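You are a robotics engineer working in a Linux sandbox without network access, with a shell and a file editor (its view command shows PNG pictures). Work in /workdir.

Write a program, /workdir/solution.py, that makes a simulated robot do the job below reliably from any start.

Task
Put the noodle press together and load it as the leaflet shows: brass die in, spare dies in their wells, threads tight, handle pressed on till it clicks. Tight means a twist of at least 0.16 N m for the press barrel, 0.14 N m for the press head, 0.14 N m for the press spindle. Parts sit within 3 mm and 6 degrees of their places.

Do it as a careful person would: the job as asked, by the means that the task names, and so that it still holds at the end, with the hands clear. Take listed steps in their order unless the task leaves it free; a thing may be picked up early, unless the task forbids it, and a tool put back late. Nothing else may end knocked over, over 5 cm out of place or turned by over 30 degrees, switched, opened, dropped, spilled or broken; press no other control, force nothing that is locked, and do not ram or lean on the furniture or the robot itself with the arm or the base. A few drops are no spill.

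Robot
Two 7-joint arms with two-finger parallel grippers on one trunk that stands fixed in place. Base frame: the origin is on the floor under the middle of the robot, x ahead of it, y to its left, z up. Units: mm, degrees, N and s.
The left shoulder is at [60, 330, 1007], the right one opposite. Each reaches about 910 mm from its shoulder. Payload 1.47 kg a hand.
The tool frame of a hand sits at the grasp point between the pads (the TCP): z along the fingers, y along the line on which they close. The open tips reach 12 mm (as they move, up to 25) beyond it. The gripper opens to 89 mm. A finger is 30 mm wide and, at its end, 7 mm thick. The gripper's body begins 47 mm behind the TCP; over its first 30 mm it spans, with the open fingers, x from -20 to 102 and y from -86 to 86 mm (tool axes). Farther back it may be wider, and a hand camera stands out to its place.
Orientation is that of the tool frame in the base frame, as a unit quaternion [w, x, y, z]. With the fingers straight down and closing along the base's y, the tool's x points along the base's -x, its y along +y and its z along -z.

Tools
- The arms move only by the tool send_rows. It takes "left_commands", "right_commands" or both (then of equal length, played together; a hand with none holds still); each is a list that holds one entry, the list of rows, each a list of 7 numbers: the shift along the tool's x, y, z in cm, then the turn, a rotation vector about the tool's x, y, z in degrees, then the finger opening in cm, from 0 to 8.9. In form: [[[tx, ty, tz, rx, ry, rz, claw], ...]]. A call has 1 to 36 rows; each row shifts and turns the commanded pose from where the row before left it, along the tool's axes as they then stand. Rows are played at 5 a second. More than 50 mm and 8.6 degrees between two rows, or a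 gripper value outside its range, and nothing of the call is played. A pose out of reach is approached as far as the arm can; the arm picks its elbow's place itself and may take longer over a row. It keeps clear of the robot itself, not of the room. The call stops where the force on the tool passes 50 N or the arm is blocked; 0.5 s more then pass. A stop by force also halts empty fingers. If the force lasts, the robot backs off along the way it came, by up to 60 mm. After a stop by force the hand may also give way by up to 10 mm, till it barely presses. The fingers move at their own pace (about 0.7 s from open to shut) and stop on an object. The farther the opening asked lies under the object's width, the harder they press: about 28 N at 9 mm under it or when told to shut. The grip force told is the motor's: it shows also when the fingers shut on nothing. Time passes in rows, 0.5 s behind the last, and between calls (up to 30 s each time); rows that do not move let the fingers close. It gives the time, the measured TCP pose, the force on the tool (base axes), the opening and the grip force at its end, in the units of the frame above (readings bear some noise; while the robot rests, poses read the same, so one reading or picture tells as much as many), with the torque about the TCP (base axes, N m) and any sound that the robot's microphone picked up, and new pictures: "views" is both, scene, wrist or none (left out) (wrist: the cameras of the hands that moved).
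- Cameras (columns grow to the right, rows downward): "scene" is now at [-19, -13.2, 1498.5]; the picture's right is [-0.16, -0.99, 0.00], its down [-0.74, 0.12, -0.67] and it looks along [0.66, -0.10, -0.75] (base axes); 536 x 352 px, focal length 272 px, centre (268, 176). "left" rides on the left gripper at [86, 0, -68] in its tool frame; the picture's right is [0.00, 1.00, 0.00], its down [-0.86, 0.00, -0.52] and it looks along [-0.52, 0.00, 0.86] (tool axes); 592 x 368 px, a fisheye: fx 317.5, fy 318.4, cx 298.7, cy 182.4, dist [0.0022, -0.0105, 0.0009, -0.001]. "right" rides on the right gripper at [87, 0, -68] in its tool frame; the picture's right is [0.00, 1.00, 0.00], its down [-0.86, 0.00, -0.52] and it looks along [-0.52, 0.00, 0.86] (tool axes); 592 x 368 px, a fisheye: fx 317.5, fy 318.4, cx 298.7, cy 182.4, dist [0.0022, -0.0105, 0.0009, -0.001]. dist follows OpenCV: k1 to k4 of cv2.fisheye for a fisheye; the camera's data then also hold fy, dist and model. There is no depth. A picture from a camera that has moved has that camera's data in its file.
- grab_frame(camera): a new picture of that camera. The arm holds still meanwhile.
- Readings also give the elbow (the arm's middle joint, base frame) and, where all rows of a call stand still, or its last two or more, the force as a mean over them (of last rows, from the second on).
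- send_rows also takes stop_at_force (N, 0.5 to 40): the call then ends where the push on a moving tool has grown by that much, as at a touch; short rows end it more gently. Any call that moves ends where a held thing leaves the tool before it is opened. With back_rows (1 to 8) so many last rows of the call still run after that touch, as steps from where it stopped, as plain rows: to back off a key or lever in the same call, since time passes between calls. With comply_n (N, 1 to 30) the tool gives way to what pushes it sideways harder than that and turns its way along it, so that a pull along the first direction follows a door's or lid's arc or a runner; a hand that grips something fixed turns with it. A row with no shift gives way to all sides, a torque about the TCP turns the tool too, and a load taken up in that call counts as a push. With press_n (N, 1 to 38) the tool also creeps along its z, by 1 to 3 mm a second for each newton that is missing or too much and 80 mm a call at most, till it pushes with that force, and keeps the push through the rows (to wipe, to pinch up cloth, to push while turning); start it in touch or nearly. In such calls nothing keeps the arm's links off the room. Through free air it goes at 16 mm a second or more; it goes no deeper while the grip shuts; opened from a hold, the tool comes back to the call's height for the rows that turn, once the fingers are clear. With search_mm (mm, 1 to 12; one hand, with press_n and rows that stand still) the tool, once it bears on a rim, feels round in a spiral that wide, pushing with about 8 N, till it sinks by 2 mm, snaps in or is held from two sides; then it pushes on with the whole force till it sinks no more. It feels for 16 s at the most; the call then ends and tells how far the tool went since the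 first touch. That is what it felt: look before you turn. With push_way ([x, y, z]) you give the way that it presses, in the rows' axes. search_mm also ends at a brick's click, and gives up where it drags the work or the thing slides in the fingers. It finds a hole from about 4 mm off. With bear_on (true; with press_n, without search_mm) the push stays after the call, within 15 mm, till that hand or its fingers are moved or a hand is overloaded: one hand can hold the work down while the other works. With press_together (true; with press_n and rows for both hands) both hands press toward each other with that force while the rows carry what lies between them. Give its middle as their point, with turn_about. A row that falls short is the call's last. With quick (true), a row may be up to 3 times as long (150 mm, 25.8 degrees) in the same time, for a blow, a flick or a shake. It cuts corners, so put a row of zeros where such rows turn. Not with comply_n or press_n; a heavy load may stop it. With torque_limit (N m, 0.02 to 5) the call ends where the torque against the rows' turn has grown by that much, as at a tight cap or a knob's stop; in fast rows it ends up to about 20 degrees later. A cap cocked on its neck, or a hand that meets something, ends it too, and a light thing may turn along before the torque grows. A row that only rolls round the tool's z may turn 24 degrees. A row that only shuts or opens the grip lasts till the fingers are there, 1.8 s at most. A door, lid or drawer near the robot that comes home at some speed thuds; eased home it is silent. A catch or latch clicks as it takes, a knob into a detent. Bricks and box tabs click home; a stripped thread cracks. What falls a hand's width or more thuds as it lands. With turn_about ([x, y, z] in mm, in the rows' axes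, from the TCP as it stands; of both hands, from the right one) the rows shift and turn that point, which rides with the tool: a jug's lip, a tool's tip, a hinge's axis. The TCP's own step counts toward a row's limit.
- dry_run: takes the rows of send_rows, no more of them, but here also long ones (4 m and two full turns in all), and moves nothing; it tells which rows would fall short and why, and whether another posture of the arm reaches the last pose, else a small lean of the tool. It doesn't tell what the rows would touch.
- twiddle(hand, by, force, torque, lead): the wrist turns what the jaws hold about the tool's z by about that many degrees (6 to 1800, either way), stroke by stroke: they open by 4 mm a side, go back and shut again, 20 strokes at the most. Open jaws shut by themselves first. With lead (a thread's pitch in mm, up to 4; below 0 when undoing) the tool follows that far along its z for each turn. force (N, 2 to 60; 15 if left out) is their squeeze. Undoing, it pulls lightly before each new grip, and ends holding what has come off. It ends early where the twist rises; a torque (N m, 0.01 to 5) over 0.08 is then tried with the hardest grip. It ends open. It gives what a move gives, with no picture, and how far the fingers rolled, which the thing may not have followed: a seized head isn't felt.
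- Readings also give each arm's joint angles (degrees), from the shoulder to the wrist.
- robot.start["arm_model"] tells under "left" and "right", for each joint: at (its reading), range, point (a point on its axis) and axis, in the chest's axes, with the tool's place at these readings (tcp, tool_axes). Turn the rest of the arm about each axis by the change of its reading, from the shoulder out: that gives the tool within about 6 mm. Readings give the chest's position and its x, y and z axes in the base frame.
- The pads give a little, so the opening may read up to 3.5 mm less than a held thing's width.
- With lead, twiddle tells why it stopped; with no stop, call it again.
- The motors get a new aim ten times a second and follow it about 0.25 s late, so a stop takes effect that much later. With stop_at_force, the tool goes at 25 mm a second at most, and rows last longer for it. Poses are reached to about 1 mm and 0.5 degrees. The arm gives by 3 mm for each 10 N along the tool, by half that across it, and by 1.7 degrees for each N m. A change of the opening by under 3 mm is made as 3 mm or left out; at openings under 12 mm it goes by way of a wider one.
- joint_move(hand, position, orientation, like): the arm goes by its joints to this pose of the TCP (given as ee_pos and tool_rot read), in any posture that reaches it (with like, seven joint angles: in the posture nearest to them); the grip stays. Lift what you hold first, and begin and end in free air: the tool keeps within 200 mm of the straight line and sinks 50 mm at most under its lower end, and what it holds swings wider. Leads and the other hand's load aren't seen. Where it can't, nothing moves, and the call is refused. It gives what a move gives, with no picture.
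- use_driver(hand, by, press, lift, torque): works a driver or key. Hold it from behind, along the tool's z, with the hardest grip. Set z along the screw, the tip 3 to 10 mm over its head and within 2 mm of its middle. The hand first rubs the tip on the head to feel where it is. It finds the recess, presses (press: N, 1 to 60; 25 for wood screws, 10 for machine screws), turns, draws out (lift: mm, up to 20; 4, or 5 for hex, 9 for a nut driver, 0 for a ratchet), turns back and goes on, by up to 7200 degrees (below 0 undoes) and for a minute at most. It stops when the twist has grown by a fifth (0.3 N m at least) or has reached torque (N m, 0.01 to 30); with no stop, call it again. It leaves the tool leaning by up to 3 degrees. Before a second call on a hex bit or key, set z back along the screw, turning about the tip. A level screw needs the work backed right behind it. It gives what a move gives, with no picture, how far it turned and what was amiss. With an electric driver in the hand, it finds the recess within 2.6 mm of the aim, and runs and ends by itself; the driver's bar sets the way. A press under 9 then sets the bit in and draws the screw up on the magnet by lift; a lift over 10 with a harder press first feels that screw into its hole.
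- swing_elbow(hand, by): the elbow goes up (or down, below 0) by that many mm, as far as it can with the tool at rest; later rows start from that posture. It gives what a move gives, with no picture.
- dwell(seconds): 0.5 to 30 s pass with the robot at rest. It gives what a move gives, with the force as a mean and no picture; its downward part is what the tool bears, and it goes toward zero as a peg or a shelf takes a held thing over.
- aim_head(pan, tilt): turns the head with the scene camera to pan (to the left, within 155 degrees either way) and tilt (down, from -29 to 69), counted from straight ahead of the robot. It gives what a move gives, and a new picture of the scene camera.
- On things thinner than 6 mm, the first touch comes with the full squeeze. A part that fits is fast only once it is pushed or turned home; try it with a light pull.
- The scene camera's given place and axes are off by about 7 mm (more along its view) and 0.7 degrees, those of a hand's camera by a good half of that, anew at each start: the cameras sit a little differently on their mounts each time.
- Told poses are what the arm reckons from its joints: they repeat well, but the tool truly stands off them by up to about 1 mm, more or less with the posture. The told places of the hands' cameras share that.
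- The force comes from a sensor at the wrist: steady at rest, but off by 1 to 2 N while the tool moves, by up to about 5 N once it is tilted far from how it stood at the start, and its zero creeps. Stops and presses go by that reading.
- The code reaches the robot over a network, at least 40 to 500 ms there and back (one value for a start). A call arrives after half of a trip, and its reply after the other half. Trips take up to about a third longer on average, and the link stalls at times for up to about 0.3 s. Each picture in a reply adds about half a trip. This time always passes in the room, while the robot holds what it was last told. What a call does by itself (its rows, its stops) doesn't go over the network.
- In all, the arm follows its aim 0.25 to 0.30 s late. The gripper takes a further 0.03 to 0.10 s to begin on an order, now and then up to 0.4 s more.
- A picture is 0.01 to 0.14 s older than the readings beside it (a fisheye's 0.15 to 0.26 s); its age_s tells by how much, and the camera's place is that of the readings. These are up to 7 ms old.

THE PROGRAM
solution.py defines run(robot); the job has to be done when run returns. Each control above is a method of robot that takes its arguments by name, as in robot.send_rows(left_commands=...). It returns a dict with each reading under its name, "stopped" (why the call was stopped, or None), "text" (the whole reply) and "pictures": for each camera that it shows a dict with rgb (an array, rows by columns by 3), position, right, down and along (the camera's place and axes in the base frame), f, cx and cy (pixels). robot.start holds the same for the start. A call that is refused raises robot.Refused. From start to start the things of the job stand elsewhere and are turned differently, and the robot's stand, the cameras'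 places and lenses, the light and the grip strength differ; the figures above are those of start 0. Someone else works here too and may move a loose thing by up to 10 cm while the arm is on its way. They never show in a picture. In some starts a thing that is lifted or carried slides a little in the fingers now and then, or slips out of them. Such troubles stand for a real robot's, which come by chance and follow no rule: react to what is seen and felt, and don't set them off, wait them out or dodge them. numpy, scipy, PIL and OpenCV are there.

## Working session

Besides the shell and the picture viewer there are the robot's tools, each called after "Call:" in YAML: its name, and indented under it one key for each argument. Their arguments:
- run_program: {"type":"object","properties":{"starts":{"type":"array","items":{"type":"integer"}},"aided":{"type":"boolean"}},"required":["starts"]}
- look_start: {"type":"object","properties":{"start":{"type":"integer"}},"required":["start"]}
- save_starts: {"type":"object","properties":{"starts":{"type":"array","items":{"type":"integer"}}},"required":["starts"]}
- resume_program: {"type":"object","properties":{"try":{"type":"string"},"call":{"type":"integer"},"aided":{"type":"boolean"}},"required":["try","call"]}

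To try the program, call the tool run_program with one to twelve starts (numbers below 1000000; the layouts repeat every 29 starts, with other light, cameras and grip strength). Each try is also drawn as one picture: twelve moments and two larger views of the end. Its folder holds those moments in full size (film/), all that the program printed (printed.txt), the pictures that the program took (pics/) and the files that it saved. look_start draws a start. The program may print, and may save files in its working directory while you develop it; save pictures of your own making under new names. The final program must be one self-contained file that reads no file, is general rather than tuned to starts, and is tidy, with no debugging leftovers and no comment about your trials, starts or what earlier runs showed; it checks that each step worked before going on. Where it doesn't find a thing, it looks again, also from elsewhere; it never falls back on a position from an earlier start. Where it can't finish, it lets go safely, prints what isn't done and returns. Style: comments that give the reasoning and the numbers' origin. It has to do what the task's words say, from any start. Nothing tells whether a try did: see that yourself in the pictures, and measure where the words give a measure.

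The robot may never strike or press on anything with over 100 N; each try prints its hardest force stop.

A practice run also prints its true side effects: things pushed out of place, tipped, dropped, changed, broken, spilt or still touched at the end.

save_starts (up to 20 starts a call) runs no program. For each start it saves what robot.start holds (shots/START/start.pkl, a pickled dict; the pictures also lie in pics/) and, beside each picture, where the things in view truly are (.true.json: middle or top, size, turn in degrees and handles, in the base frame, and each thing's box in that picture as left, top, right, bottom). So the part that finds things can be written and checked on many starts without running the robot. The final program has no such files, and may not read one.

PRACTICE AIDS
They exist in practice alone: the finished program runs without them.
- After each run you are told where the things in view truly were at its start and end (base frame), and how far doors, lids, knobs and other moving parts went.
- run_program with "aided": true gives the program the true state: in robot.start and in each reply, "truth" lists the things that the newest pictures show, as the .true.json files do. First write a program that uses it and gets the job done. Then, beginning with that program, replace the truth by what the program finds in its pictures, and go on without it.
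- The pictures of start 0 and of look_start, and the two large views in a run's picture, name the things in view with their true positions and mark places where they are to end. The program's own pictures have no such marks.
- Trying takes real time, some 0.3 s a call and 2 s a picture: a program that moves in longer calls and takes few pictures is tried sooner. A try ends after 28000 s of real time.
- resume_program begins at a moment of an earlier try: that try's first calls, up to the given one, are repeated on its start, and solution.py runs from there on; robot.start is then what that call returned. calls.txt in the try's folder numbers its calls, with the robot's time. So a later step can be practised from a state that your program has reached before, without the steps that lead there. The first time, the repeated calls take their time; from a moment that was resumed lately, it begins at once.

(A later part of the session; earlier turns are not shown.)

View /tmp/m.png

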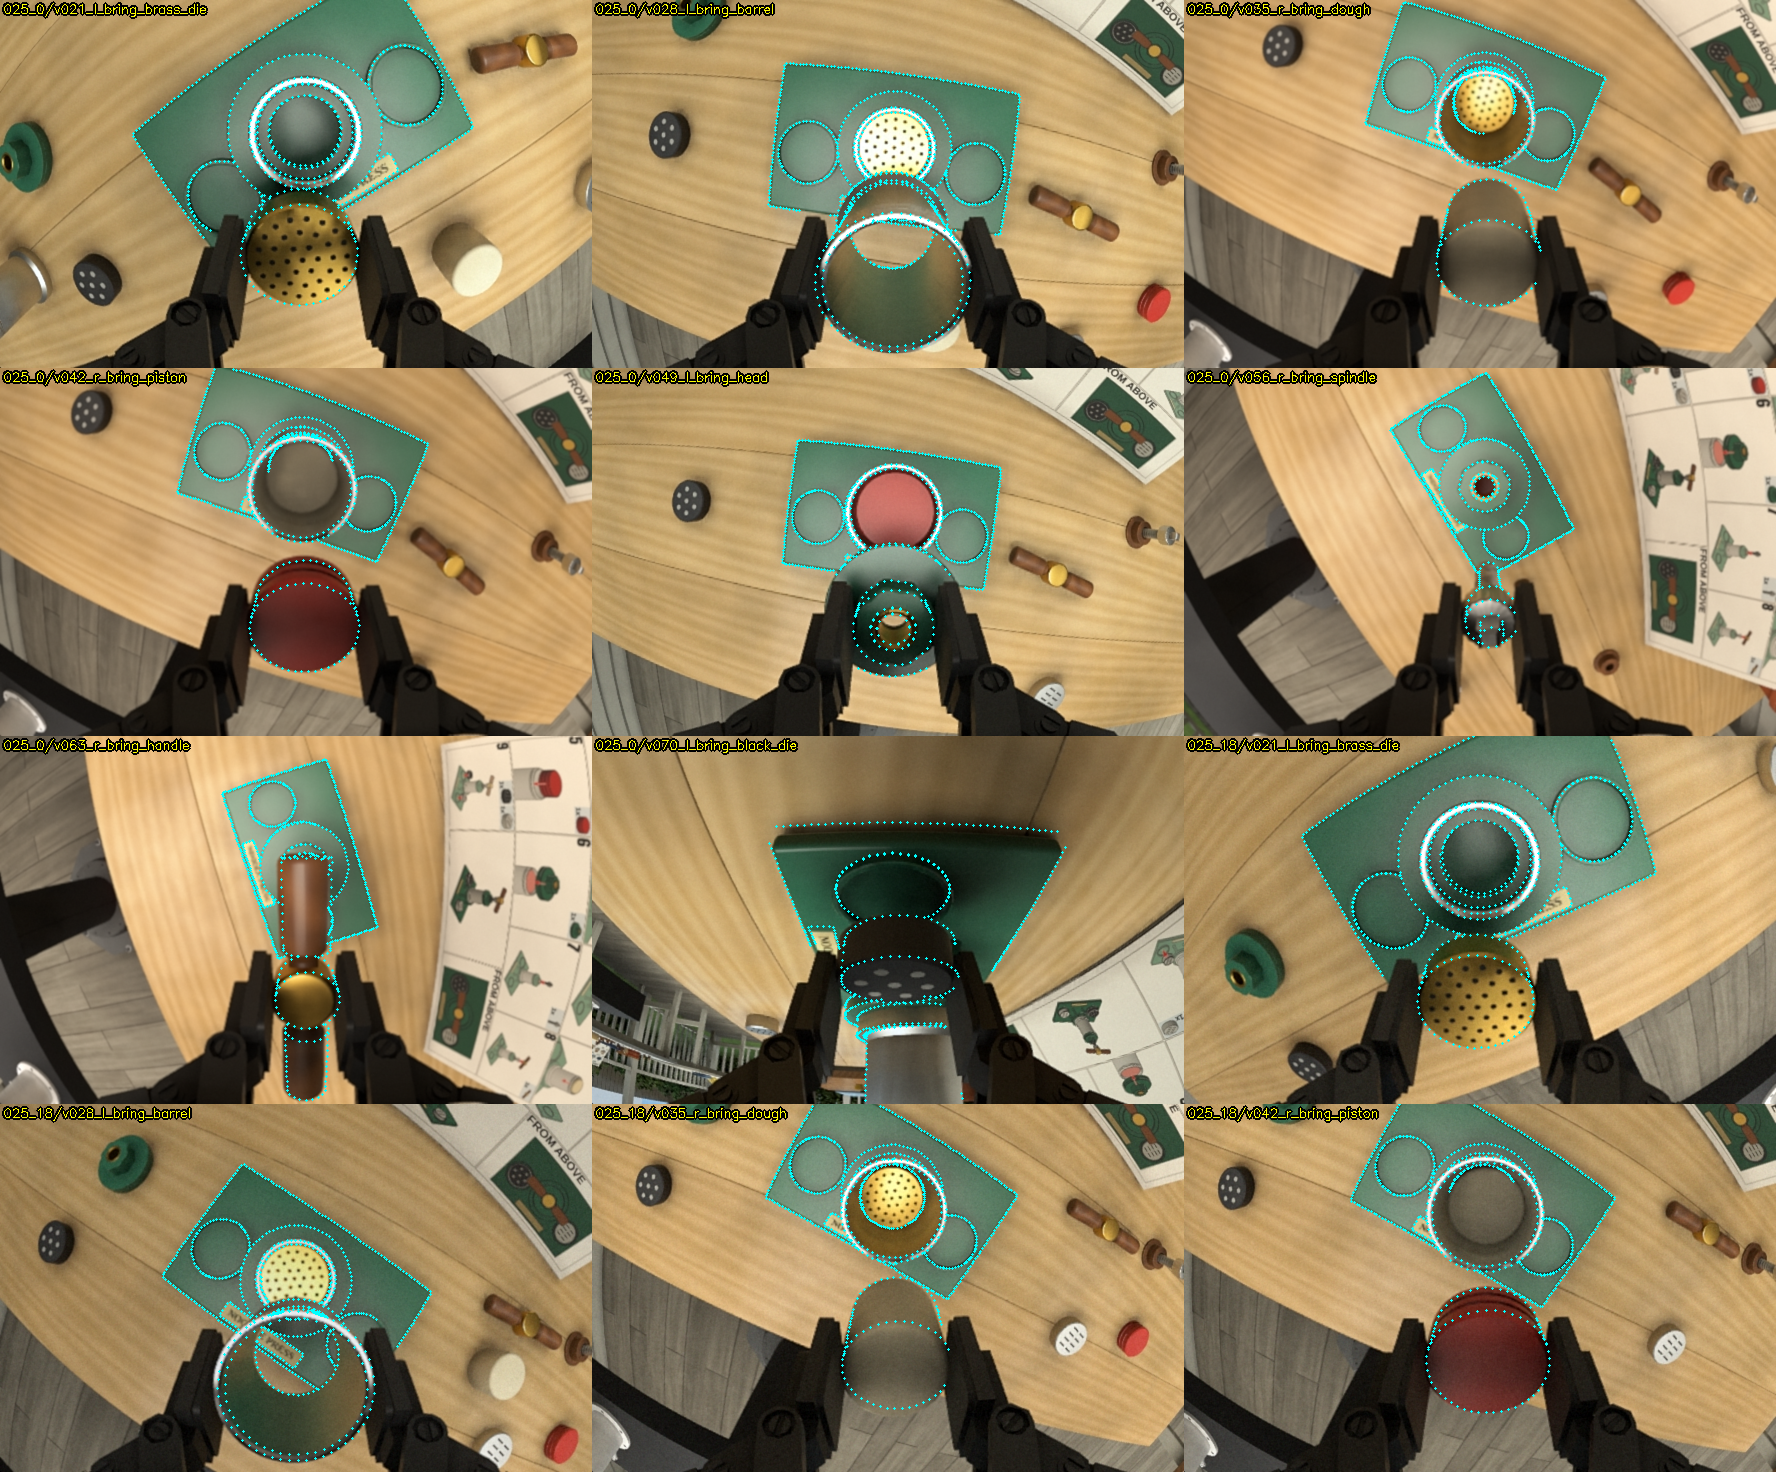

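```bash
cd /workdir; ls; ls new src dev; wc -l new/* src/*; cat new/a_head.py
```

```text
__pycache__
build.sh
dev
new
pics
runs
shots
solution.py
src
src_old1
src_old2
start0
dev:
core.py
ex1.py
ex10.py
ex2.py
ex3.py
ex4.py
ex5.py
ex6.py
ex7.py
ex8.py
ex9.py
geo1.py
geo2.py
geo3.py
geo4.py
geo5.py
layouts.pkl
lib.py
lib0.py
lib1.py
log.txt
m0.pkl
m1.pkl
mont.py
mount24r.npy
mounts.pkl
plan_test.py
t1.py
t2.py
t3.py
t4.py
t5.py
t6.py
t7.py
t8.py
vis0.py

new:
a_head.py
c_view.py
d_eyes.py

src:
a_head.py
b_arm.py
d_job.py
dev_aided.py
dev_ex1.py
dev_truth.py
  284 new/a_head.py
  279 new/c_view.py
   92 new/d_eyes.py
  125 src/a_head.py
  204 src/b_arm.py
  376 src/d_job.py
   59 src/dev_aided.py
   20 src/dev_ex1.py
   35 src/dev_truth.py
 1474 total
"""Assemble and load the noodle press in the order of its leaflet.

1 stand, 2 brass die, 3 barrel, 4 dough, 5 piston, 6 head, 7 spindle, 8 handle,
9 spare dies (seen from the label: black in the left well, silver in the right).

Every place is measured by laying a model of the thing over the edges in the hand cameras'
pictures; the cameras are first calibrated on the fingers and the stand.  Units are mm,
degrees, N and N m.  Heights count from the table top.
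"""
from dataclasses import dataclass
from itertools import product
from typing import NamedTuple

import cv2
import numpy as np
from scipy.sparse import coo_matrix
from scipy.sparse.csgraph import dijkstra
from scipy.spatial.transform import Rotation

UP = np.array([0.0, 0.0, 1.0])


class Trouble(Exception):
    """A step did not go as it should; it may be tried again."""


# ---------------------------------------------------------------- geometry

def unit(angle):
    return np.array([np.cos(np.radians(angle)), np.sin(np.radians(angle)), 0.0])


def bearing(v):
    return np.degrees(np.arctan2(v[..., 1], v[..., 0]))


def wrap(angle, period=360):
    return (angle + period / 2) % period - period / 2


def turned(rotvec):
    return Rotation.from_rotvec(rotvec, degrees=True).as_matrix()


def rotvec(matrix):
    return Rotation.from_matrix(matrix).as_rotvec(degrees=True)


def lattice(*axes):
    """All combinations of these values, one to a row."""
    return np.stack(np.meshgrid(*axes, indexing="ij"), -1).reshape(-1, len(axes))


def spaced(first, last, step):
    """From `first` (left out) to `last` in even steps of at most `step`."""
    return np.linspace(first, last, int(np.ceil(abs(last - first) / step - 1e-6)) + 1)[1:]


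def tool(heading, lean):
    """Tool axes with a level closing line: the camera's side points to `heading`, and the
    fingertips are swung from straight down toward that side by `lean`."""
    ahead, c, s = unit(heading), np.cos(np.radians(lean)), np.sin(np.radians(lean))
    return np.column_stack([c * ahead + s * UP, unit(heading - 90), s * ahead - c * UP])


def tip(gap):
    """How far the fingertips reach beyond the TCP; they swing on parallel links."""
    return np.interp(gap, [0, 22, 36, 46, 56, 70, 89], [24.7, 25, 24.5, 23.6, 22, 18.7, 12.3])


class Pose(NamedTuple):
    """Where a tool is."""
    p: np.ndarray
    heading: float
    lean: float

    @property
    def axes(self):
        return tool(self.heading, self.lean)

    def moved(self, shift):
        return self._replace(p=self.p + shift)

    def toward(self, other, share):
        return Pose(*(a + (b - a) * share for a, b in zip(self, other)))


class Spot(NamedTuple):
    """Where a thing is: the middle of its foot, and its own axes as columns."""
    foot: np.ndarray
    axes: np.ndarray

    @classmethod
    def at(cls, foot, way=0.0, tilt=0.0):
        """Its x points to `way`, and its top is tipped toward there by `tilt`."""
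        return cls(np.asarray(foot, float), turned(way * UP) @ turned((0, tilt, 0)))

    @property
    def way(self):
        return bearing(self.axes[:, 1]) - 90

    @property
    def tilt(self):
        return np.degrees(np.arccos(np.clip(self.axes[2, 2], -1, 1)))

    def place(self, points):
        return self.foot + np.asarray(points) @ self.axes.T

    def local(self, points):
        return (points - self.foot) @ self.axes

    def moved(self, shift):
        return self._replace(foot=self.foot + shift)

    def tubes(self, shape):
        tubes = shape.tubes.copy()
        tubes[:, :6] = self.place(tubes[:, :6].reshape(-1, 3)).reshape(-1, 6)
        return tubes


def tube(outer, low, high, inner=0.0, x=0.0, y=0.0):
    """An upright tube as a row of: one end, the other end, outer and inner radius."""
    return [x, y, low, x, y, high, outer, inner]


def extent(tubes, way):
    """How far these tubes reach along a direction."""
    axis = tubes[:, 3:6] - tubes[:, :3]
    across = np.linalg.norm(np.cross(axis, way), axis=1) / np.linalg.norm(axis, axis=1)
    return (np.maximum(tubes[:, :3] @ way, tubes[:, 3:6] @ way) + tubes[:, 6] * across).max()


# ---------------------------------------------------------------- the press and its parts

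@dataclass(frozen=True)
class Part:
    height: float
    width: float        # between the pads
    band: tuple         # the heights between which it has that width
    low: float          # at the press no finger may reach below this height over its foot
    rim: float          # height of the opening that its foot enters
    rest: float         # height of its foot when the hand has put it in
    home: float         # height of its foot in the finished press
    lies: tuple         # the tilts at which it can lie when it has fallen
    pitch: float = 0    # of its right-hand thread
    tight: float = 0    # twist that the task asks for


# In the leaflet's order.  `low` keeps the fingers off the rim that the part enters, off the
# head's disc and off the spindle's holder.  Dough and piston slide the last way by themselves.
PARTS = {
    "brass die": Part(18, 46, (0, 18), 6, 60, 55, 52, (90,)),
    "barrel": Part(90, 54, (11, 90), 52, 60, 58, 52, (94, 180), pitch=3, tight=0.16),
    "dough": Part(44, 43, (0, 44), 24, 142, 121, 70, (90,)),
    "piston": Part(24, 46, (0, 24), 11, 142, 133, 114, (90,)),
    "head": Part(32, 34, (14, 32), 15.5, 142, 139, 133, (90, 130, 180), pitch=3, tight=0.14),
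    "spindle": Part(76, 22, (49, 64), 40, 166, 158, 138, (84,), pitch=4, tight=0.14),
    "handle": Part(20, 26, (0, 20), 3, 214, 203, 202, ()),
    "black die": Part(18, 46, (0, 18), 6, 15, 13, 13, (90,)),
    "silver die": Part(18, 46, (0, 18), 6, 15, 13, 13, (90,)),
}
# In the stand's own axes: x away from the label's side, y to the left.
WELLS = {"black die": (-11.8, 69.9), "silver die": (-11.8, -69.9)}
PLATE = (61.6, 101.5, 10.8)     # half depth, half length, height
LABEL = (-51.0, 7.0, 38.3)      # middle, half depth, half length
LEAFLET = (210.0, 265.0, 20.0)  # half width, height, and how far its front leans back


class Shape(NamedTuple):
    tubes: np.ndarray
    plate: bool = False


# The edges as the cameras see them; chamfers take up to 2 mm off the true sizes.
SHAPES = {name: Shape(np.array(tubes, float), name == "stand") for name, tubes in {
    "stand": [tube(39.3, 45, 51.3, 18.5), tube(26.9, 51.3, 59.5, 24.1),
              *(tube(25.6, 13.6, 14.1, 0, *well) for well in WELLS.values())],
    "holder": [tube(20.5, 0, 3.4), tube(14.3, 3.4, 17, 6)],
    "brass die": [tube(22.2, 0, 17.3)],
    "silver die": [tube(22.2, 0, 17.3)],
    "black die": [tube(22.7, 0, 16.1)],
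    "barrel": [tube(32, 0, 10.4, 28), tube(26.3, 10.4, 88.5, 23.8)],
    "dough": [tube(20.8, 0, 42)],
    "piston": [tube(22.6, 0, 22)],
    "head": [tube(30.8, 0, 12.5), tube(15.7, 12.5, 30.6), tube(8.8, 30.6, 31, 6.4)],
    "spindle": [tube(5.5, 0, 49), tube(10.6, 49, 62.9), tube(4.4, 62.9, 74.2)],
    "handle": [tube(12.5, 0, 19), *([s * 18.8, 0, 10, s * 54.3, 0, 10, 9.4, 0] for s in (-1, 1))],
}.items()}

# How a thing looks from above: the share of its edges that shows clearly, and its brightness,
# greenness and blueness as logarithms against the table's wood.
LOOKS = {
    "holder": (0.70, -0.66, -0.12, -0.06),
    "brass die": (0.78, -0.06, 0.01, -0.26),
    "silver die": (0.80, 0.38, 0.18, 0.51),
    "black die": (0.88, -0.57, 0.15, 0.46),
    "barrel": (0.64, -0.32, 0.02, 0.07),
    "dough": (0.72, 0.26, 0.13, 0.31),
    "piston": (0.90, -0.24, -0.60, -0.38),
    "head": (0.78, -0.87, 0.38, 0.32),
    "spindle": (0.45, -0.30, 0.09, 0.26),
    "handle": (0.58, -0.36, -0.12, -0.17),
}


class Hold(NamedTuple):
    """How a part sits in the hand: it is upright when the tool leans by `lean`, the middle of
    its foot is at `foot` in tool axes, and its x is turned by `skew` from the heading."""
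    name: str
    lean: float
    foot: np.ndarray
    skew: float = 0.0

    def pose(self, foot, heading, tilt=0.0):
        """The tool's pose that has the foot at `foot` and the top tipped toward the heading."""
        return Pose(foot - tool(heading, self.lean - tilt) @ self.foot, heading, self.lean - tilt)

    def spot(self, hand):
        """The part's spot, from the tool's."""
        return Spot(hand.place(self.foot), hand.axes @ tool(0, self.lean).T @ turned(self.skew * UP))

    def measured(self, hand, spot):
        """The hold that has the part at `spot`; the jaws centre it between them."""
        axes = hand.axes.T @ spot.axes
        lean = self.lean + wrap(np.degrees(np.arctan2(axes[0, 2], -axes[2, 2])) - self.lean)
        skew = bearing(tool(0, lean) @ axes[:, 0]) if self.name == "handle" else 0.0
        return Hold(self.name, lean, hand.local(spot.foot) * (1, 0, 1), wrap(skew, 180))


class Bench:
    """What is known of the table: the things on it, and how far the press has grown."""

    def __init__(self):
        self.table = 735.0      # only a first guess; the calibration measures it
        self.stand = None
        self.leaflet = None     # the middle of its lower front edge, with x pointing behind it
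        self.loose = {}         # the spots of what lies about
        self.done = {}          # the spots of the parts that are in, in the stand's axes

    def target(self, name, height):
        return self.stand.place((*WELLS.get(name, (0, 0)), height))

    def press(self):
        """The stand with all that is screwed to it."""
        return Shape(np.vstack([SHAPES["stand"].tubes] + [
            spot.tubes(SHAPES[name]) for name, spot in self.done.items() if PARTS[name].pitch]), True)

    def tubes(self, *skip):
        """All that is round, but for the things named."""
        tubes = [np.zeros((0, 8))]
        tubes += [spot.tubes(SHAPES[name]) for name, spot in self.loose.items() if name not in skip]
        if self.stand is not None:
            tubes += [self.stand.tubes(Shape(spot.tubes(SHAPES[name])))
                      for name, spot in self.done.items() if not PARTS[name].pitch]
            if "stand" not in skip:
                tubes.append(self.stand.tubes(self.press()))
        return np.vstack(tubes)

    def floor(self, point):
        """The height of what a thing at this point lies on."""
        on_plate = (np.abs(self.stand.local(point))[:2] < PLATE[:2]).all()
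        return self.table + on_plate * (PLATE[2] + 1)

    def room(self, points, *skip):
        """The distance from each point to the nearest thing on the table, up to 120 mm."""
        room = np.full(len(points), 120.0)
        tubes = self.tubes(*skip)
        if self.stand is not None:
            tubes = np.vstack([tubes, self.stand.tubes(Shape(np.array([tube(40, 0, 45)])))])    # its legs
            beyond = np.abs(self.stand.local(points)) - PLATE - UP
            room = np.minimum(room, np.linalg.norm(np.maximum(beyond, 0), axis=1) + np.minimum(beyond.max(1), 0))
        for row in tubes:
            middle, half = (row[:3] + row[3:6]) / 2, np.linalg.norm(row[3:6] - row[:3]) / 2
            axis, offset = (row[3:6] - middle) / half, points - middle
            along = offset @ axis
            beside = np.sqrt(np.abs(np.einsum("ij,ij->i", offset, offset) - along * along)) - row[6] - 0.5
            over = np.abs(along) - half - 1
            room = np.minimum(room, np.where(np.minimum(beside, over) > 0, np.hypot(beside, over),
                                             np.maximum(beside, over)))
        if self.leaflet is not None:
            (x, y, z), (half, height, slope) = self.leaflet.local(points).T, LEAFLET
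            front = z * np.sin(np.radians(slope)) - x * np.cos(np.radians(slope))
            room = np.minimum(room, np.max([front, np.abs(y) - half - 10, z - height], axis=0))
        return room
```

```bash
cd /workdir; cat new/c_view.py; cat new/d_eyes.py
```

```text
# ---------------------------------------------------------------- pictures

def hidden(points, eye, tubes):
    """Which points have one of these tubes between them and the eye."""
    length = np.linalg.norm(tubes[:, 3:6] - tubes[:, :3], axis=1)
    axis = (tubes[:, 3:6] - tubes[:, :3]) / length[:, None]
    start, ray = points[:, None] - tubes[:, :3], (eye - points)[:, None]
    h, dh = (start * axis).sum(2), (ray * axis).sum(2) + 1e-9
    start, ray = start - h[..., None] * axis, ray - dh[..., None] * axis
    # The tubes are shrunk by 0.2 mm, so that they do not hide their own edges.
    first, last = np.sort(np.clip([(0.2 - h) / dh, (length - 0.2 - h) / dh], 0, 1), axis=0)
    a, b, c = (ray * ray).sum(2) + 1e-9, (start * ray).sum(2), (start * start).sum(2)
    near, enter, leave = (np.sqrt(np.abs(c + 2 * b * t + a * t * t))
                          for t in (np.clip(-b / a, first, last), first, last))
    solid = (tubes[:, 7] == 0) | (np.maximum(enter, leave) > tubes[:, 7] + 0.2)
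    return ((last > first) & (near < tubes[:, 6] - 0.2) & solid).any(1)


def dotted(a, b, spacing):
    """Points along a line, each with the line's direction."""
    a, b = np.array(a, float), np.array(b, float)
    length = np.linalg.norm(b - a)
    count = max(1, int(length / spacing))
    share = (np.arange(count)[:, None] + 0.5) / count
    return np.hstack([a + (b - a) * share, np.tile((b - a) / length, (count, 1))])


def outline(shape, eye, spacing):
    """The edges that a shape shows to `eye`, all in its own axes: points with their directions."""
    edges = []
    for *ends, outer, inner in shape.tubes:
        a, b = np.reshape(ends, (2, 3))
        axis = (b - a) / np.linalg.norm(b - a)
        front = eye - a - (eye - a) @ axis * axis + 1e-9
        distance = np.linalg.norm(front)
        front = front / distance
        side = np.cross(axis, front)
        for end, radius in product((a, b), (outer, inner)):
            angle = np.linspace(0, 2 * np.pi, int(2 * np.pi * radius / spacing), endpoint=False)
            c, s = np.cos(angle)[:, None], np.sin(angle)[:, None]
            edges.append(np.hstack([end + radius * (c * front + s * side), c * side - s * front]))
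        if distance > outer:
            c = outer / distance
            for s in (-1, 1):
                flank = outer * (c * front + s * np.sqrt(1 - c * c) * side)
                edges.append(dotted(a + flank, b + flank, spacing))
    if shape.plate:
        square = np.array([(1, 1), (-1, 1), (-1, -1), (1, -1), (1, 1)])
        plate, label = square * PLATE[:2], square * LABEL[1:] + (LABEL[0], 0)
        for a, b in zip(plate, plate[1:]):
            # A side that faces the eye ends at its lower edge, which is a little off the table.
            z = 2.5 if (eye[:2] - a) @ (a + b) > 0 else PLATE[2]
            edges.append(dotted((*a, z), (*b, z), spacing))
        edges += [dotted((*a, PLATE[2] + 0.5), (*b, PLATE[2] + 0.5), spacing)
                  for a, b in zip(label, label[1:])]
    edges = np.vstack(edges)
    return edges[~hidden(edges[:, :3], eye, shape.tubes)]


def finger_edges(gap):
    """The edges of both fingers that the hand's camera sees against the table, in tool axes."""
    lines = [((-14.1, -0.2, -33), (-14.1, -0.2, -3)), ((-12, -0.2, -1.4), (12, -0.2, -1.4)),
             ((15, 3, -1.3), (15, 6, -1.3)), ((15, 7.2, -2), (15, 7.2, -15)),
             ((15, 9.7, -20), (15, 9.7, -35))]
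    ends = np.array(lines) + (0, gap / 2, tip(gap))
    return np.vstack([dotted(*(pair * (1, s, 1)), 0.7) for pair in ends for s in (-1, 1)])


class View:
    """A picture of a hand's camera."""
    # Where the camera is told to sit in tool axes, and its right, down and along as columns.
    SEAT = np.array([86.3, 0, -67.4])
    AXES = np.array([[0, -0.8557, -0.5175], [1, 0, 0], [0, -0.5175, 0.8557]])
    # Brightness and two colour contrasts: brass and dough differ from wood more in hue.
    CHANNELS = np.array([[1 / 3, 1 / 3, 1 / 3], [1.2, -1.2, 0], [0.4, 0.4, -0.8]], np.float32)

    def __init__(self, picture, tcp, gap, mount):
        self.picture, self.gap = picture, gap
        self.told = np.column_stack([picture[key] for key in ("right", "down", "along")])
        self.hand = Spot(tcp, self.told @ self.AXES.T)
        self.rgb = picture["rgb"].astype(np.float32)
        self.wood = np.median(self.rgb[:240:4, 60:-60:4].reshape(-1, 3), axis=0)
        self.sharp = cv2.GaussianBlur(self.rgb @ self.CHANNELS.T, (0, 0), 0.7)
        self.mounted(mount)

    def mounted(self, mount):
        """Set the camera's shift and turn against its told seat."""
        self.eye = self.hand.place(self.SEAT) + self.told @ mount[:3]
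        self.frame = self.told @ turned(mount[3:])
        self.kept = {}

    def project(self, points):
        """Pixels as complex numbers, by the fisheye model of OpenCV."""
        lens = self.picture
        x, y, z = np.moveaxis((points - self.eye) @ self.frame, -1, 0)
        r = np.hypot(x, y) + 1e-9
        angle = np.arctan2(r, z)
        bent = angle * np.polyval([*lens["dist"][::-1], 1], np.minimum(angle, 1.3) ** 2) / r
        return lens["cx"] + lens["f"] * bent * x + 1j * (lens["cy"] + lens["fy"] * bent * y)

    @staticmethod
    def sample(image, pixels):
        pixels = np.atleast_2d(pixels)
        return cv2.remap(image, np.float32(pixels.real), np.float32(pixels.imag), cv2.INTER_LINEAR)

    def free(self):
        """1 in the picture, 0 on the fingers and their links."""
        if "free" not in self.kept:
            self.kept["free"] = free = np.ones(self.rgb.shape[:2], np.float32)
            boxes = [(16, (-1, 8), (-18, 0)), (16, (-1, 11), (-42, -16)),
                     (17, (2, 22), (-58, -38)), (17, (4, 45), (-85, -56))]
            for (x, ys, zs), s in product(boxes, (-1, 1)):
                corners = (lattice((-x, x), ys, zs) + (0, self.gap / 2, tip(self.gap))) * (1, s, 1)
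                pixels = self.project(self.hand.place(corners))
                cv2.fillConvexPoly(free, cv2.convexHull(np.int32(np.c_[pixels.real, pixels.imag])), 0)
        return self.kept["free"]

    def tints(self, points):
        """Brightness, greenness and blueness at these points, as logarithms against the wood that
        fills most of the picture: that takes out light and colour cast.  Unseen ones are masked."""
        pixels = self.project(points)
        tints = np.log((self.sample(self.rgb, pixels) + 15) / (self.wood + 15))
        tints = tints @ np.array([[1 / 3, -1, -1], [1 / 3, 1, 0], [1 / 3, 0, 1]])
        return np.ma.array(tints, mask=np.dstack([self.sample(self.free(), pixels) < 0.99] * 3))

    def field(self, blur, masked):
        """For each pixel the direction of its edge, as a doubled angle whose size goes to 1 from
        a contrast of about a tenth on; then a 1 to count the pixel."""
        if (blur, masked) not in self.kept:
            smooth = cv2.GaussianBlur(self.sharp, (0, 0), blur)
            dy, dx = np.gradient(smooth, axis=(0, 1))
            faint = 0.04 * (smooth[..., 0] + 30) / np.hypot(blur, 1)
            square = ((dx + 1j * dy) ** 2).sum(2) / ((dx * dx + dy * dy).sum(2) + faint ** 2)
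            field = np.float32(np.dstack([square.real, square.imag, np.ones(square.shape)]))
            self.kept[blur, masked] = field * self.free()[..., None] if masked else field
        return self.kept[blur, masked]

    def traced(self, edges, spot):
        """The pixels of these edge points, and the directions across the edges there."""
        pixels = self.project(spot.place(edges[:, :3]))
        along = self.project(spot.place(edges[:, :3] + 0.1 * edges[:, 3:])) - pixels
        return pixels, 1j * along / (np.abs(along) + 1e-9)

    def agreement(self, edges, spot, shifts, blur, masked):
        """For each shift of a thing: the summed agreement of the picture's edge directions with
        these edges (1 along, -1 across), and how many of them are in sight."""
        pixels, across = self.traced(edges, spot)
        world = spot.place(edges[:, :3])
        # Exact for the edges' middle, and to first order for the others against it.
        middle = world.mean(0)
        slope = np.array([self.project(world + step) - pixels for step in np.eye(3)])
        common = self.project(middle + shifts) - self.project(middle)
        found = self.sample(self.field(blur, masked),
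                            pixels + common[:, None] + shifts @ (slope - slope.mean(1)[:, None]))
        double = np.complex64(across ** 2)
        return found[..., 0] @ double.real + found[..., 1] @ double.imag, found[..., 2].sum(1)

    def visible(self, shape, spot, others, spacing, fingers=True):
        """The edges of a thing that neither the tubes `others` nor the fingers hide, and how
        many there would be without them.  What is between the fingers is in front of them."""
        edges = outline(shape, spot.local(self.eye), spacing)
        world = spot.place(edges[:, :3])
        seen = ~hidden(world, self.eye, others)
        if fingers:
            pixels, free = self.project(world), self.free()
            between = np.abs(self.hand.local(world)[:, 1]) < self.gap / 2 + 1
            seen &= np.where(between, self.sample(np.ones_like(free), pixels)[0], self.sample(free, pixels)[0]) > 0.99
        return edges[seen], len(edges)

    def snap(self, edges, spot, reach):
        """For each edge point the strongest edge of the picture within `reach` pixels across it:
        the points that have one, its pixels and the directions across."""
        pixels, across = self.traced(edges, spot)
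        if not len(edges):
            return edges[:, :3], pixels, across
        steps = np.arange(-reach - 1, reach + 1.01, 0.5)
        profile = sum(self.sample(self.sharp, pixels[:, None] + (steps + 1j * aside) * across[:, None])
                      for aside in (-1.2, 0, 1.2)) / 3
        strength = np.linalg.norm(np.gradient(profile, axis=1), axis=2)
        strength /= profile[..., 0].mean(1, keepdims=True) + 30
        peak = np.zeros(strength.shape, bool)
        peak[:, 1:-1] = (strength[:, 1:-1] >= strength[:, :-2]) & (strength[:, 1:-1] > strength[:, 2:])
        # All clear edges count alike, so that the nearest of them is taken.
        weight = peak * np.minimum(strength, 0.08) * np.exp(-0.5 * (steps / (0.7 * reach)) ** 2)
        best = np.clip(weight.argmax(1), 1, len(steps) - 2)
        a, b, c = (strength[np.arange(len(best)), best + k] for k in (-1, 0, 1))
        offset = steps[best] + 0.25 * (a - c) / np.minimum(a - 2 * b + c, -1e-9)
        good = (weight.max(1) > 0) & (b > 0.012)    # above the wood's grain
        return edges[good, :3], (pixels + offset * across)[good], across[good]


def fit(scene, spread, reaches, found=None):
    """The numbers x, within about `spread` of zero, that lay models on the pictures' edges.
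    `scene(x)` lists (view, function that gives the edges, spot).  Each round pairs the edges
    anew within its reach, but the first one may be given its pairs."""
    spread = np.array(spread, float)
    x = np.zeros(len(spread))
    for reach in reaches:
        found = found or [view.snap(edges(), spot, reach) for view, edges, spot in scene(x)]

        def misses(x):
            return np.concatenate([((view.project(spot.place(points)) - pixels) * across.conj()).real
                                   for (view, _, spot), (points, pixels, across) in zip(scene(x), found)])

        for _ in range(3):      # Gauss-Newton with Cauchy's weights, which ignore wrong pairs
            miss = misses(x)
            slope = np.array([(misses(x + 0.01 * step) - miss) / 0.01 for step in np.eye(len(x))])
            weighted = slope / (1 + (4 * miss / reach) ** 2)
            x = x - np.linalg.solve(weighted @ slope.T + np.diag(spread ** -2),
                                    weighted @ miss + x / spread ** 2)
        found = None
    return x


class Sight(NamedTuple):
    """A shape, the pictures that it is sought in, and the tubes that may hide it."""
    shape: Shape
    views: list
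    others: np.ndarray

    def likeness(self, spot):
        """How well the pictures show it there (up to 1), and how many pictures' worth of it is in
        sight.  The 0.15 keeps a mere sliver from scoring."""
        total = count = 0.0
        for view in self.views:
            edges, whole = view.visible(self.shape, spot, self.others, 2.0)
            if len(edges):
                total += view.agreement(edges, spot, np.zeros((1, 3)), 1.0, False)[0][0] / whole
                count += len(edges) / whole
        return total / (count + 0.15), count

    def search(self, spots, shifts):
        """The best of these spots, each tried with all these shifts, and its rough likeness."""
        total, count = np.zeros((2, len(spots), len(shifts)))
        wide = np.abs(shifts).max() > 20    # then the fingers hide other edges at each shift
        for (i, spot), view in product(enumerate(spots), self.views):
            edges, whole = view.visible(self.shape, spot, self.others[:0] if wide else self.others, 3.5, not wide)
            if len(edges):
                agree, seen = view.agreement(edges, spot, shifts, 1.5, wide)
                total[i] += agree / whole
                count[i] += seen / whole
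        scores = total / (count + 0.15)
        i, j = np.unravel_index(scores.argmax(), scores.shape)
        return spots[i].moved(shifts[j]), scores[i, j]

    def refine(self, spot, spread, basis=np.eye(3)):
        """The spot, fitted by shifts along and turns about the columns of `basis`; `spread` tells
        how far each of these six is to be expected."""
        free, middle = np.flatnonzero(spread), self.shape.tubes[:, [2, 5]].mean() * UP

        def placed(x):
            step = np.zeros(6)
            step[free] = x
            axes = turned(basis @ step[3:]) @ spot.axes
            return Spot(spot.place(middle) + basis @ step[:3] - axes @ middle, axes)

        def scene(x):
            at = placed(x)
            return [(view, lambda view=view: view.visible(self.shape, at, self.others, 1.5)[0], at)
                    for view in self.views]

        return placed(fit(scene, np.array(spread)[free], (4, 2.5, 2)))

    def track(self, spot, span, spread, basis=np.eye(3)):
        """Search within `span` along the first two columns of `basis`, then refine."""
        steps = np.arange(-span, span + 0.1, 1.0)
        return self.refine(self.search([spot], lattice(steps, steps, [0]) @ basis.T)[0], spread, basis)

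    def tint(self, spot):
        """Its colour.  Points inside it lie within its outline from any side, and the median over
        the pictures takes out the glare on its top."""
        cloud = lattice(np.linspace(0.25, 0.75, 3), *[np.linspace(-0.45, 0.45, 5)] * 2)
        points = np.vstack([t[:3] + cloud[:, :1] * (t[3:6] - t[:3])
                            + t[6] * cloud[:, 1:] @ np.linalg.svd([t[3:6] - t[:3]])[2][1:]
                            for t in spot.tubes(self.shape)])
        each = np.ma.stack([np.ma.median(view.tints(points)[0], axis=0) for view in self.views])
        return np.ma.median(each, axis=0).filled(0)

def fit(scene, spread, reaches, found=None):
    """The numbers x, within about `spread` of zero, that lay models on the pictures' edges.
    `scene(x)` lists (view, function that gives the edges, spot).  Each round pairs the edges
    anew within its reach, but the first one may be given its pairs."""
    spread = np.array(spread, float)
    x = np.zeros(len(spread))
    for reach in reaches:
        found = found or [view.snap(edges(), spot, reach) for view, edges, spot in scene(x)]

        def misses(x):
            return np.concatenate([((view.project(spot.place(points)) - pixels) * across.conj()).real
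                                   for (view, _, spot), (points, pixels, across) in zip(scene(x), found)])

        for _ in range(3):      # Gauss-Newton with Cauchy's weights, which ignore wrong edges
            miss = misses(x)
            slope = np.array([(misses(x + 0.01 * step) - miss) / 0.01 for step in np.eye(len(x))])
            weighted = slope / (1 + (4 * miss / reach) ** 2)
            x = x - np.linalg.solve(weighted @ slope.T + np.diag(spread ** -2),
                                    weighted @ miss + x / spread ** 2)
        found = None
    return x


def refine(views, name, spot, others, spread, basis=np.eye(3), reaches=(5, 3, 2)):
    """A thing's spot, fitted by shifts along and turns about the columns of `basis`; `spread`
    tells how far each of these six is to be expected."""
    free, middle = np.flatnonzero(spread), SHAPES[name][:, [2, 5]].mean() * UP

    def placed(x):
        step = np.zeros(6)
        step[free] = x
        axes = turned(basis @ step[3:]) @ spot.axes
        return Spot(spot.place(middle) + basis @ step[:3] - axes @ middle, axes)

    def scene(x):
        at = placed(x)
        return [(view, lambda view=view: view.visible(name, at, others, 1.5)[0], at) for view in views]

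    return placed(fit(scene, np.array(spread)[free], reaches))


def likeness(views, name, spot, others, shifts=np.zeros((1, 3)), blur=1.0, spacing=3.0):
    """For each shift: how well the pictures show the thing there (up to 1), and how many
    pictures' worth of it is in sight."""
    total, count, whole = np.zeros(len(shifts)), np.zeros(len(shifts)), 1
    for view in views:
        if len(shifts) < 2:
            edges, whole = view.visible(name, spot, others, spacing)
        else:
            edges = outline(name, (view.eye - spot.foot) @ spot.axes, spacing)
            whole, edges = len(edges), edges[~hidden(spot.place(edges[:, :3]), view.eye, others)]
        if len(edges):
            agree, seen = view.agreement(edges, spot, shifts, blur, masked=len(shifts) > 1)
            total, count = total + agree / whole, count + seen / whole
    return total / (count + 0.15), count    # the 0.15 keeps a mere sliver from scoring


def stamp(image, cell, pattern, ways):
    """Where on a map, and turned to which of `ways`, a pattern fits best: (score, row, column, way).
    The pattern is a sum of boxes (middle x, half x, half y, weight)."""
    size = int(max(np.hypot(abs(x) + dx, dy) for x, dx, dy, _ in pattern) / cell)
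    around = lattice(*[np.arange(-size, size + 1) * cell] * 2, [0])
    best = []
    for way in ways:
        x, y, _ = (around @ turned(way * UP)).T
        kernel = sum(weight * ((np.abs(x - middle) < dx) & (np.abs(y) < dy))
                     for middle, dx, dy, weight in pattern).reshape(2 * size + 1, -1)
        scores = cv2.filter2D(np.float32(image), -1, kernel / kernel[kernel > 0].sum(),
                              borderType=cv2.BORDER_CONSTANT)
        best.append((scores.max(), *np.unravel_index(scores.argmax(), scores.shape), way))
    return max(best)


def track(views, name, spot, others, span, spread, basis=np.eye(3)):
    """Look for a thing within `span` of a spot along the first two columns of `basis`, and fit
    it.  Tells the new spot and its likeness."""
    steps = np.arange(-span, span + 0.1, 1.5)
    shifts = lattice(steps, steps, [0]) @ basis.T
    spot = spot.moved(shifts[likeness(views, name, spot, others, shifts, 1.5)[0].argmax()])
    spot = refine(views, name, spot, others, spread, basis, (4, 2.5, 2))
    return spot, likeness(views, name, spot, others)[0][0]


def tint(views, name, spot):
    """A thing's brightness, greenness and blueness against the wood.  Points inside it lie within
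    its outline from any side; the median over the pictures takes out the glare on its top."""
    cloud = lattice(np.linspace(0.25, 0.75, 3), *[np.linspace(-0.45, 0.45, 5)] * 2)
    points = np.vstack([a + cloud[:, :1] * (b - a) + radius * cloud[:, 1:] @ np.linalg.svd([b - a])[2][1:]
                        for a, b, radius in ((t[:3], t[3:6], t[6]) for t in spot.tubes(name))])
    each = np.ma.stack([np.ma.median(view.tints(points)[0], axis=0) for view in views])
    return np.ma.median(each, axis=0).filled(0)
```

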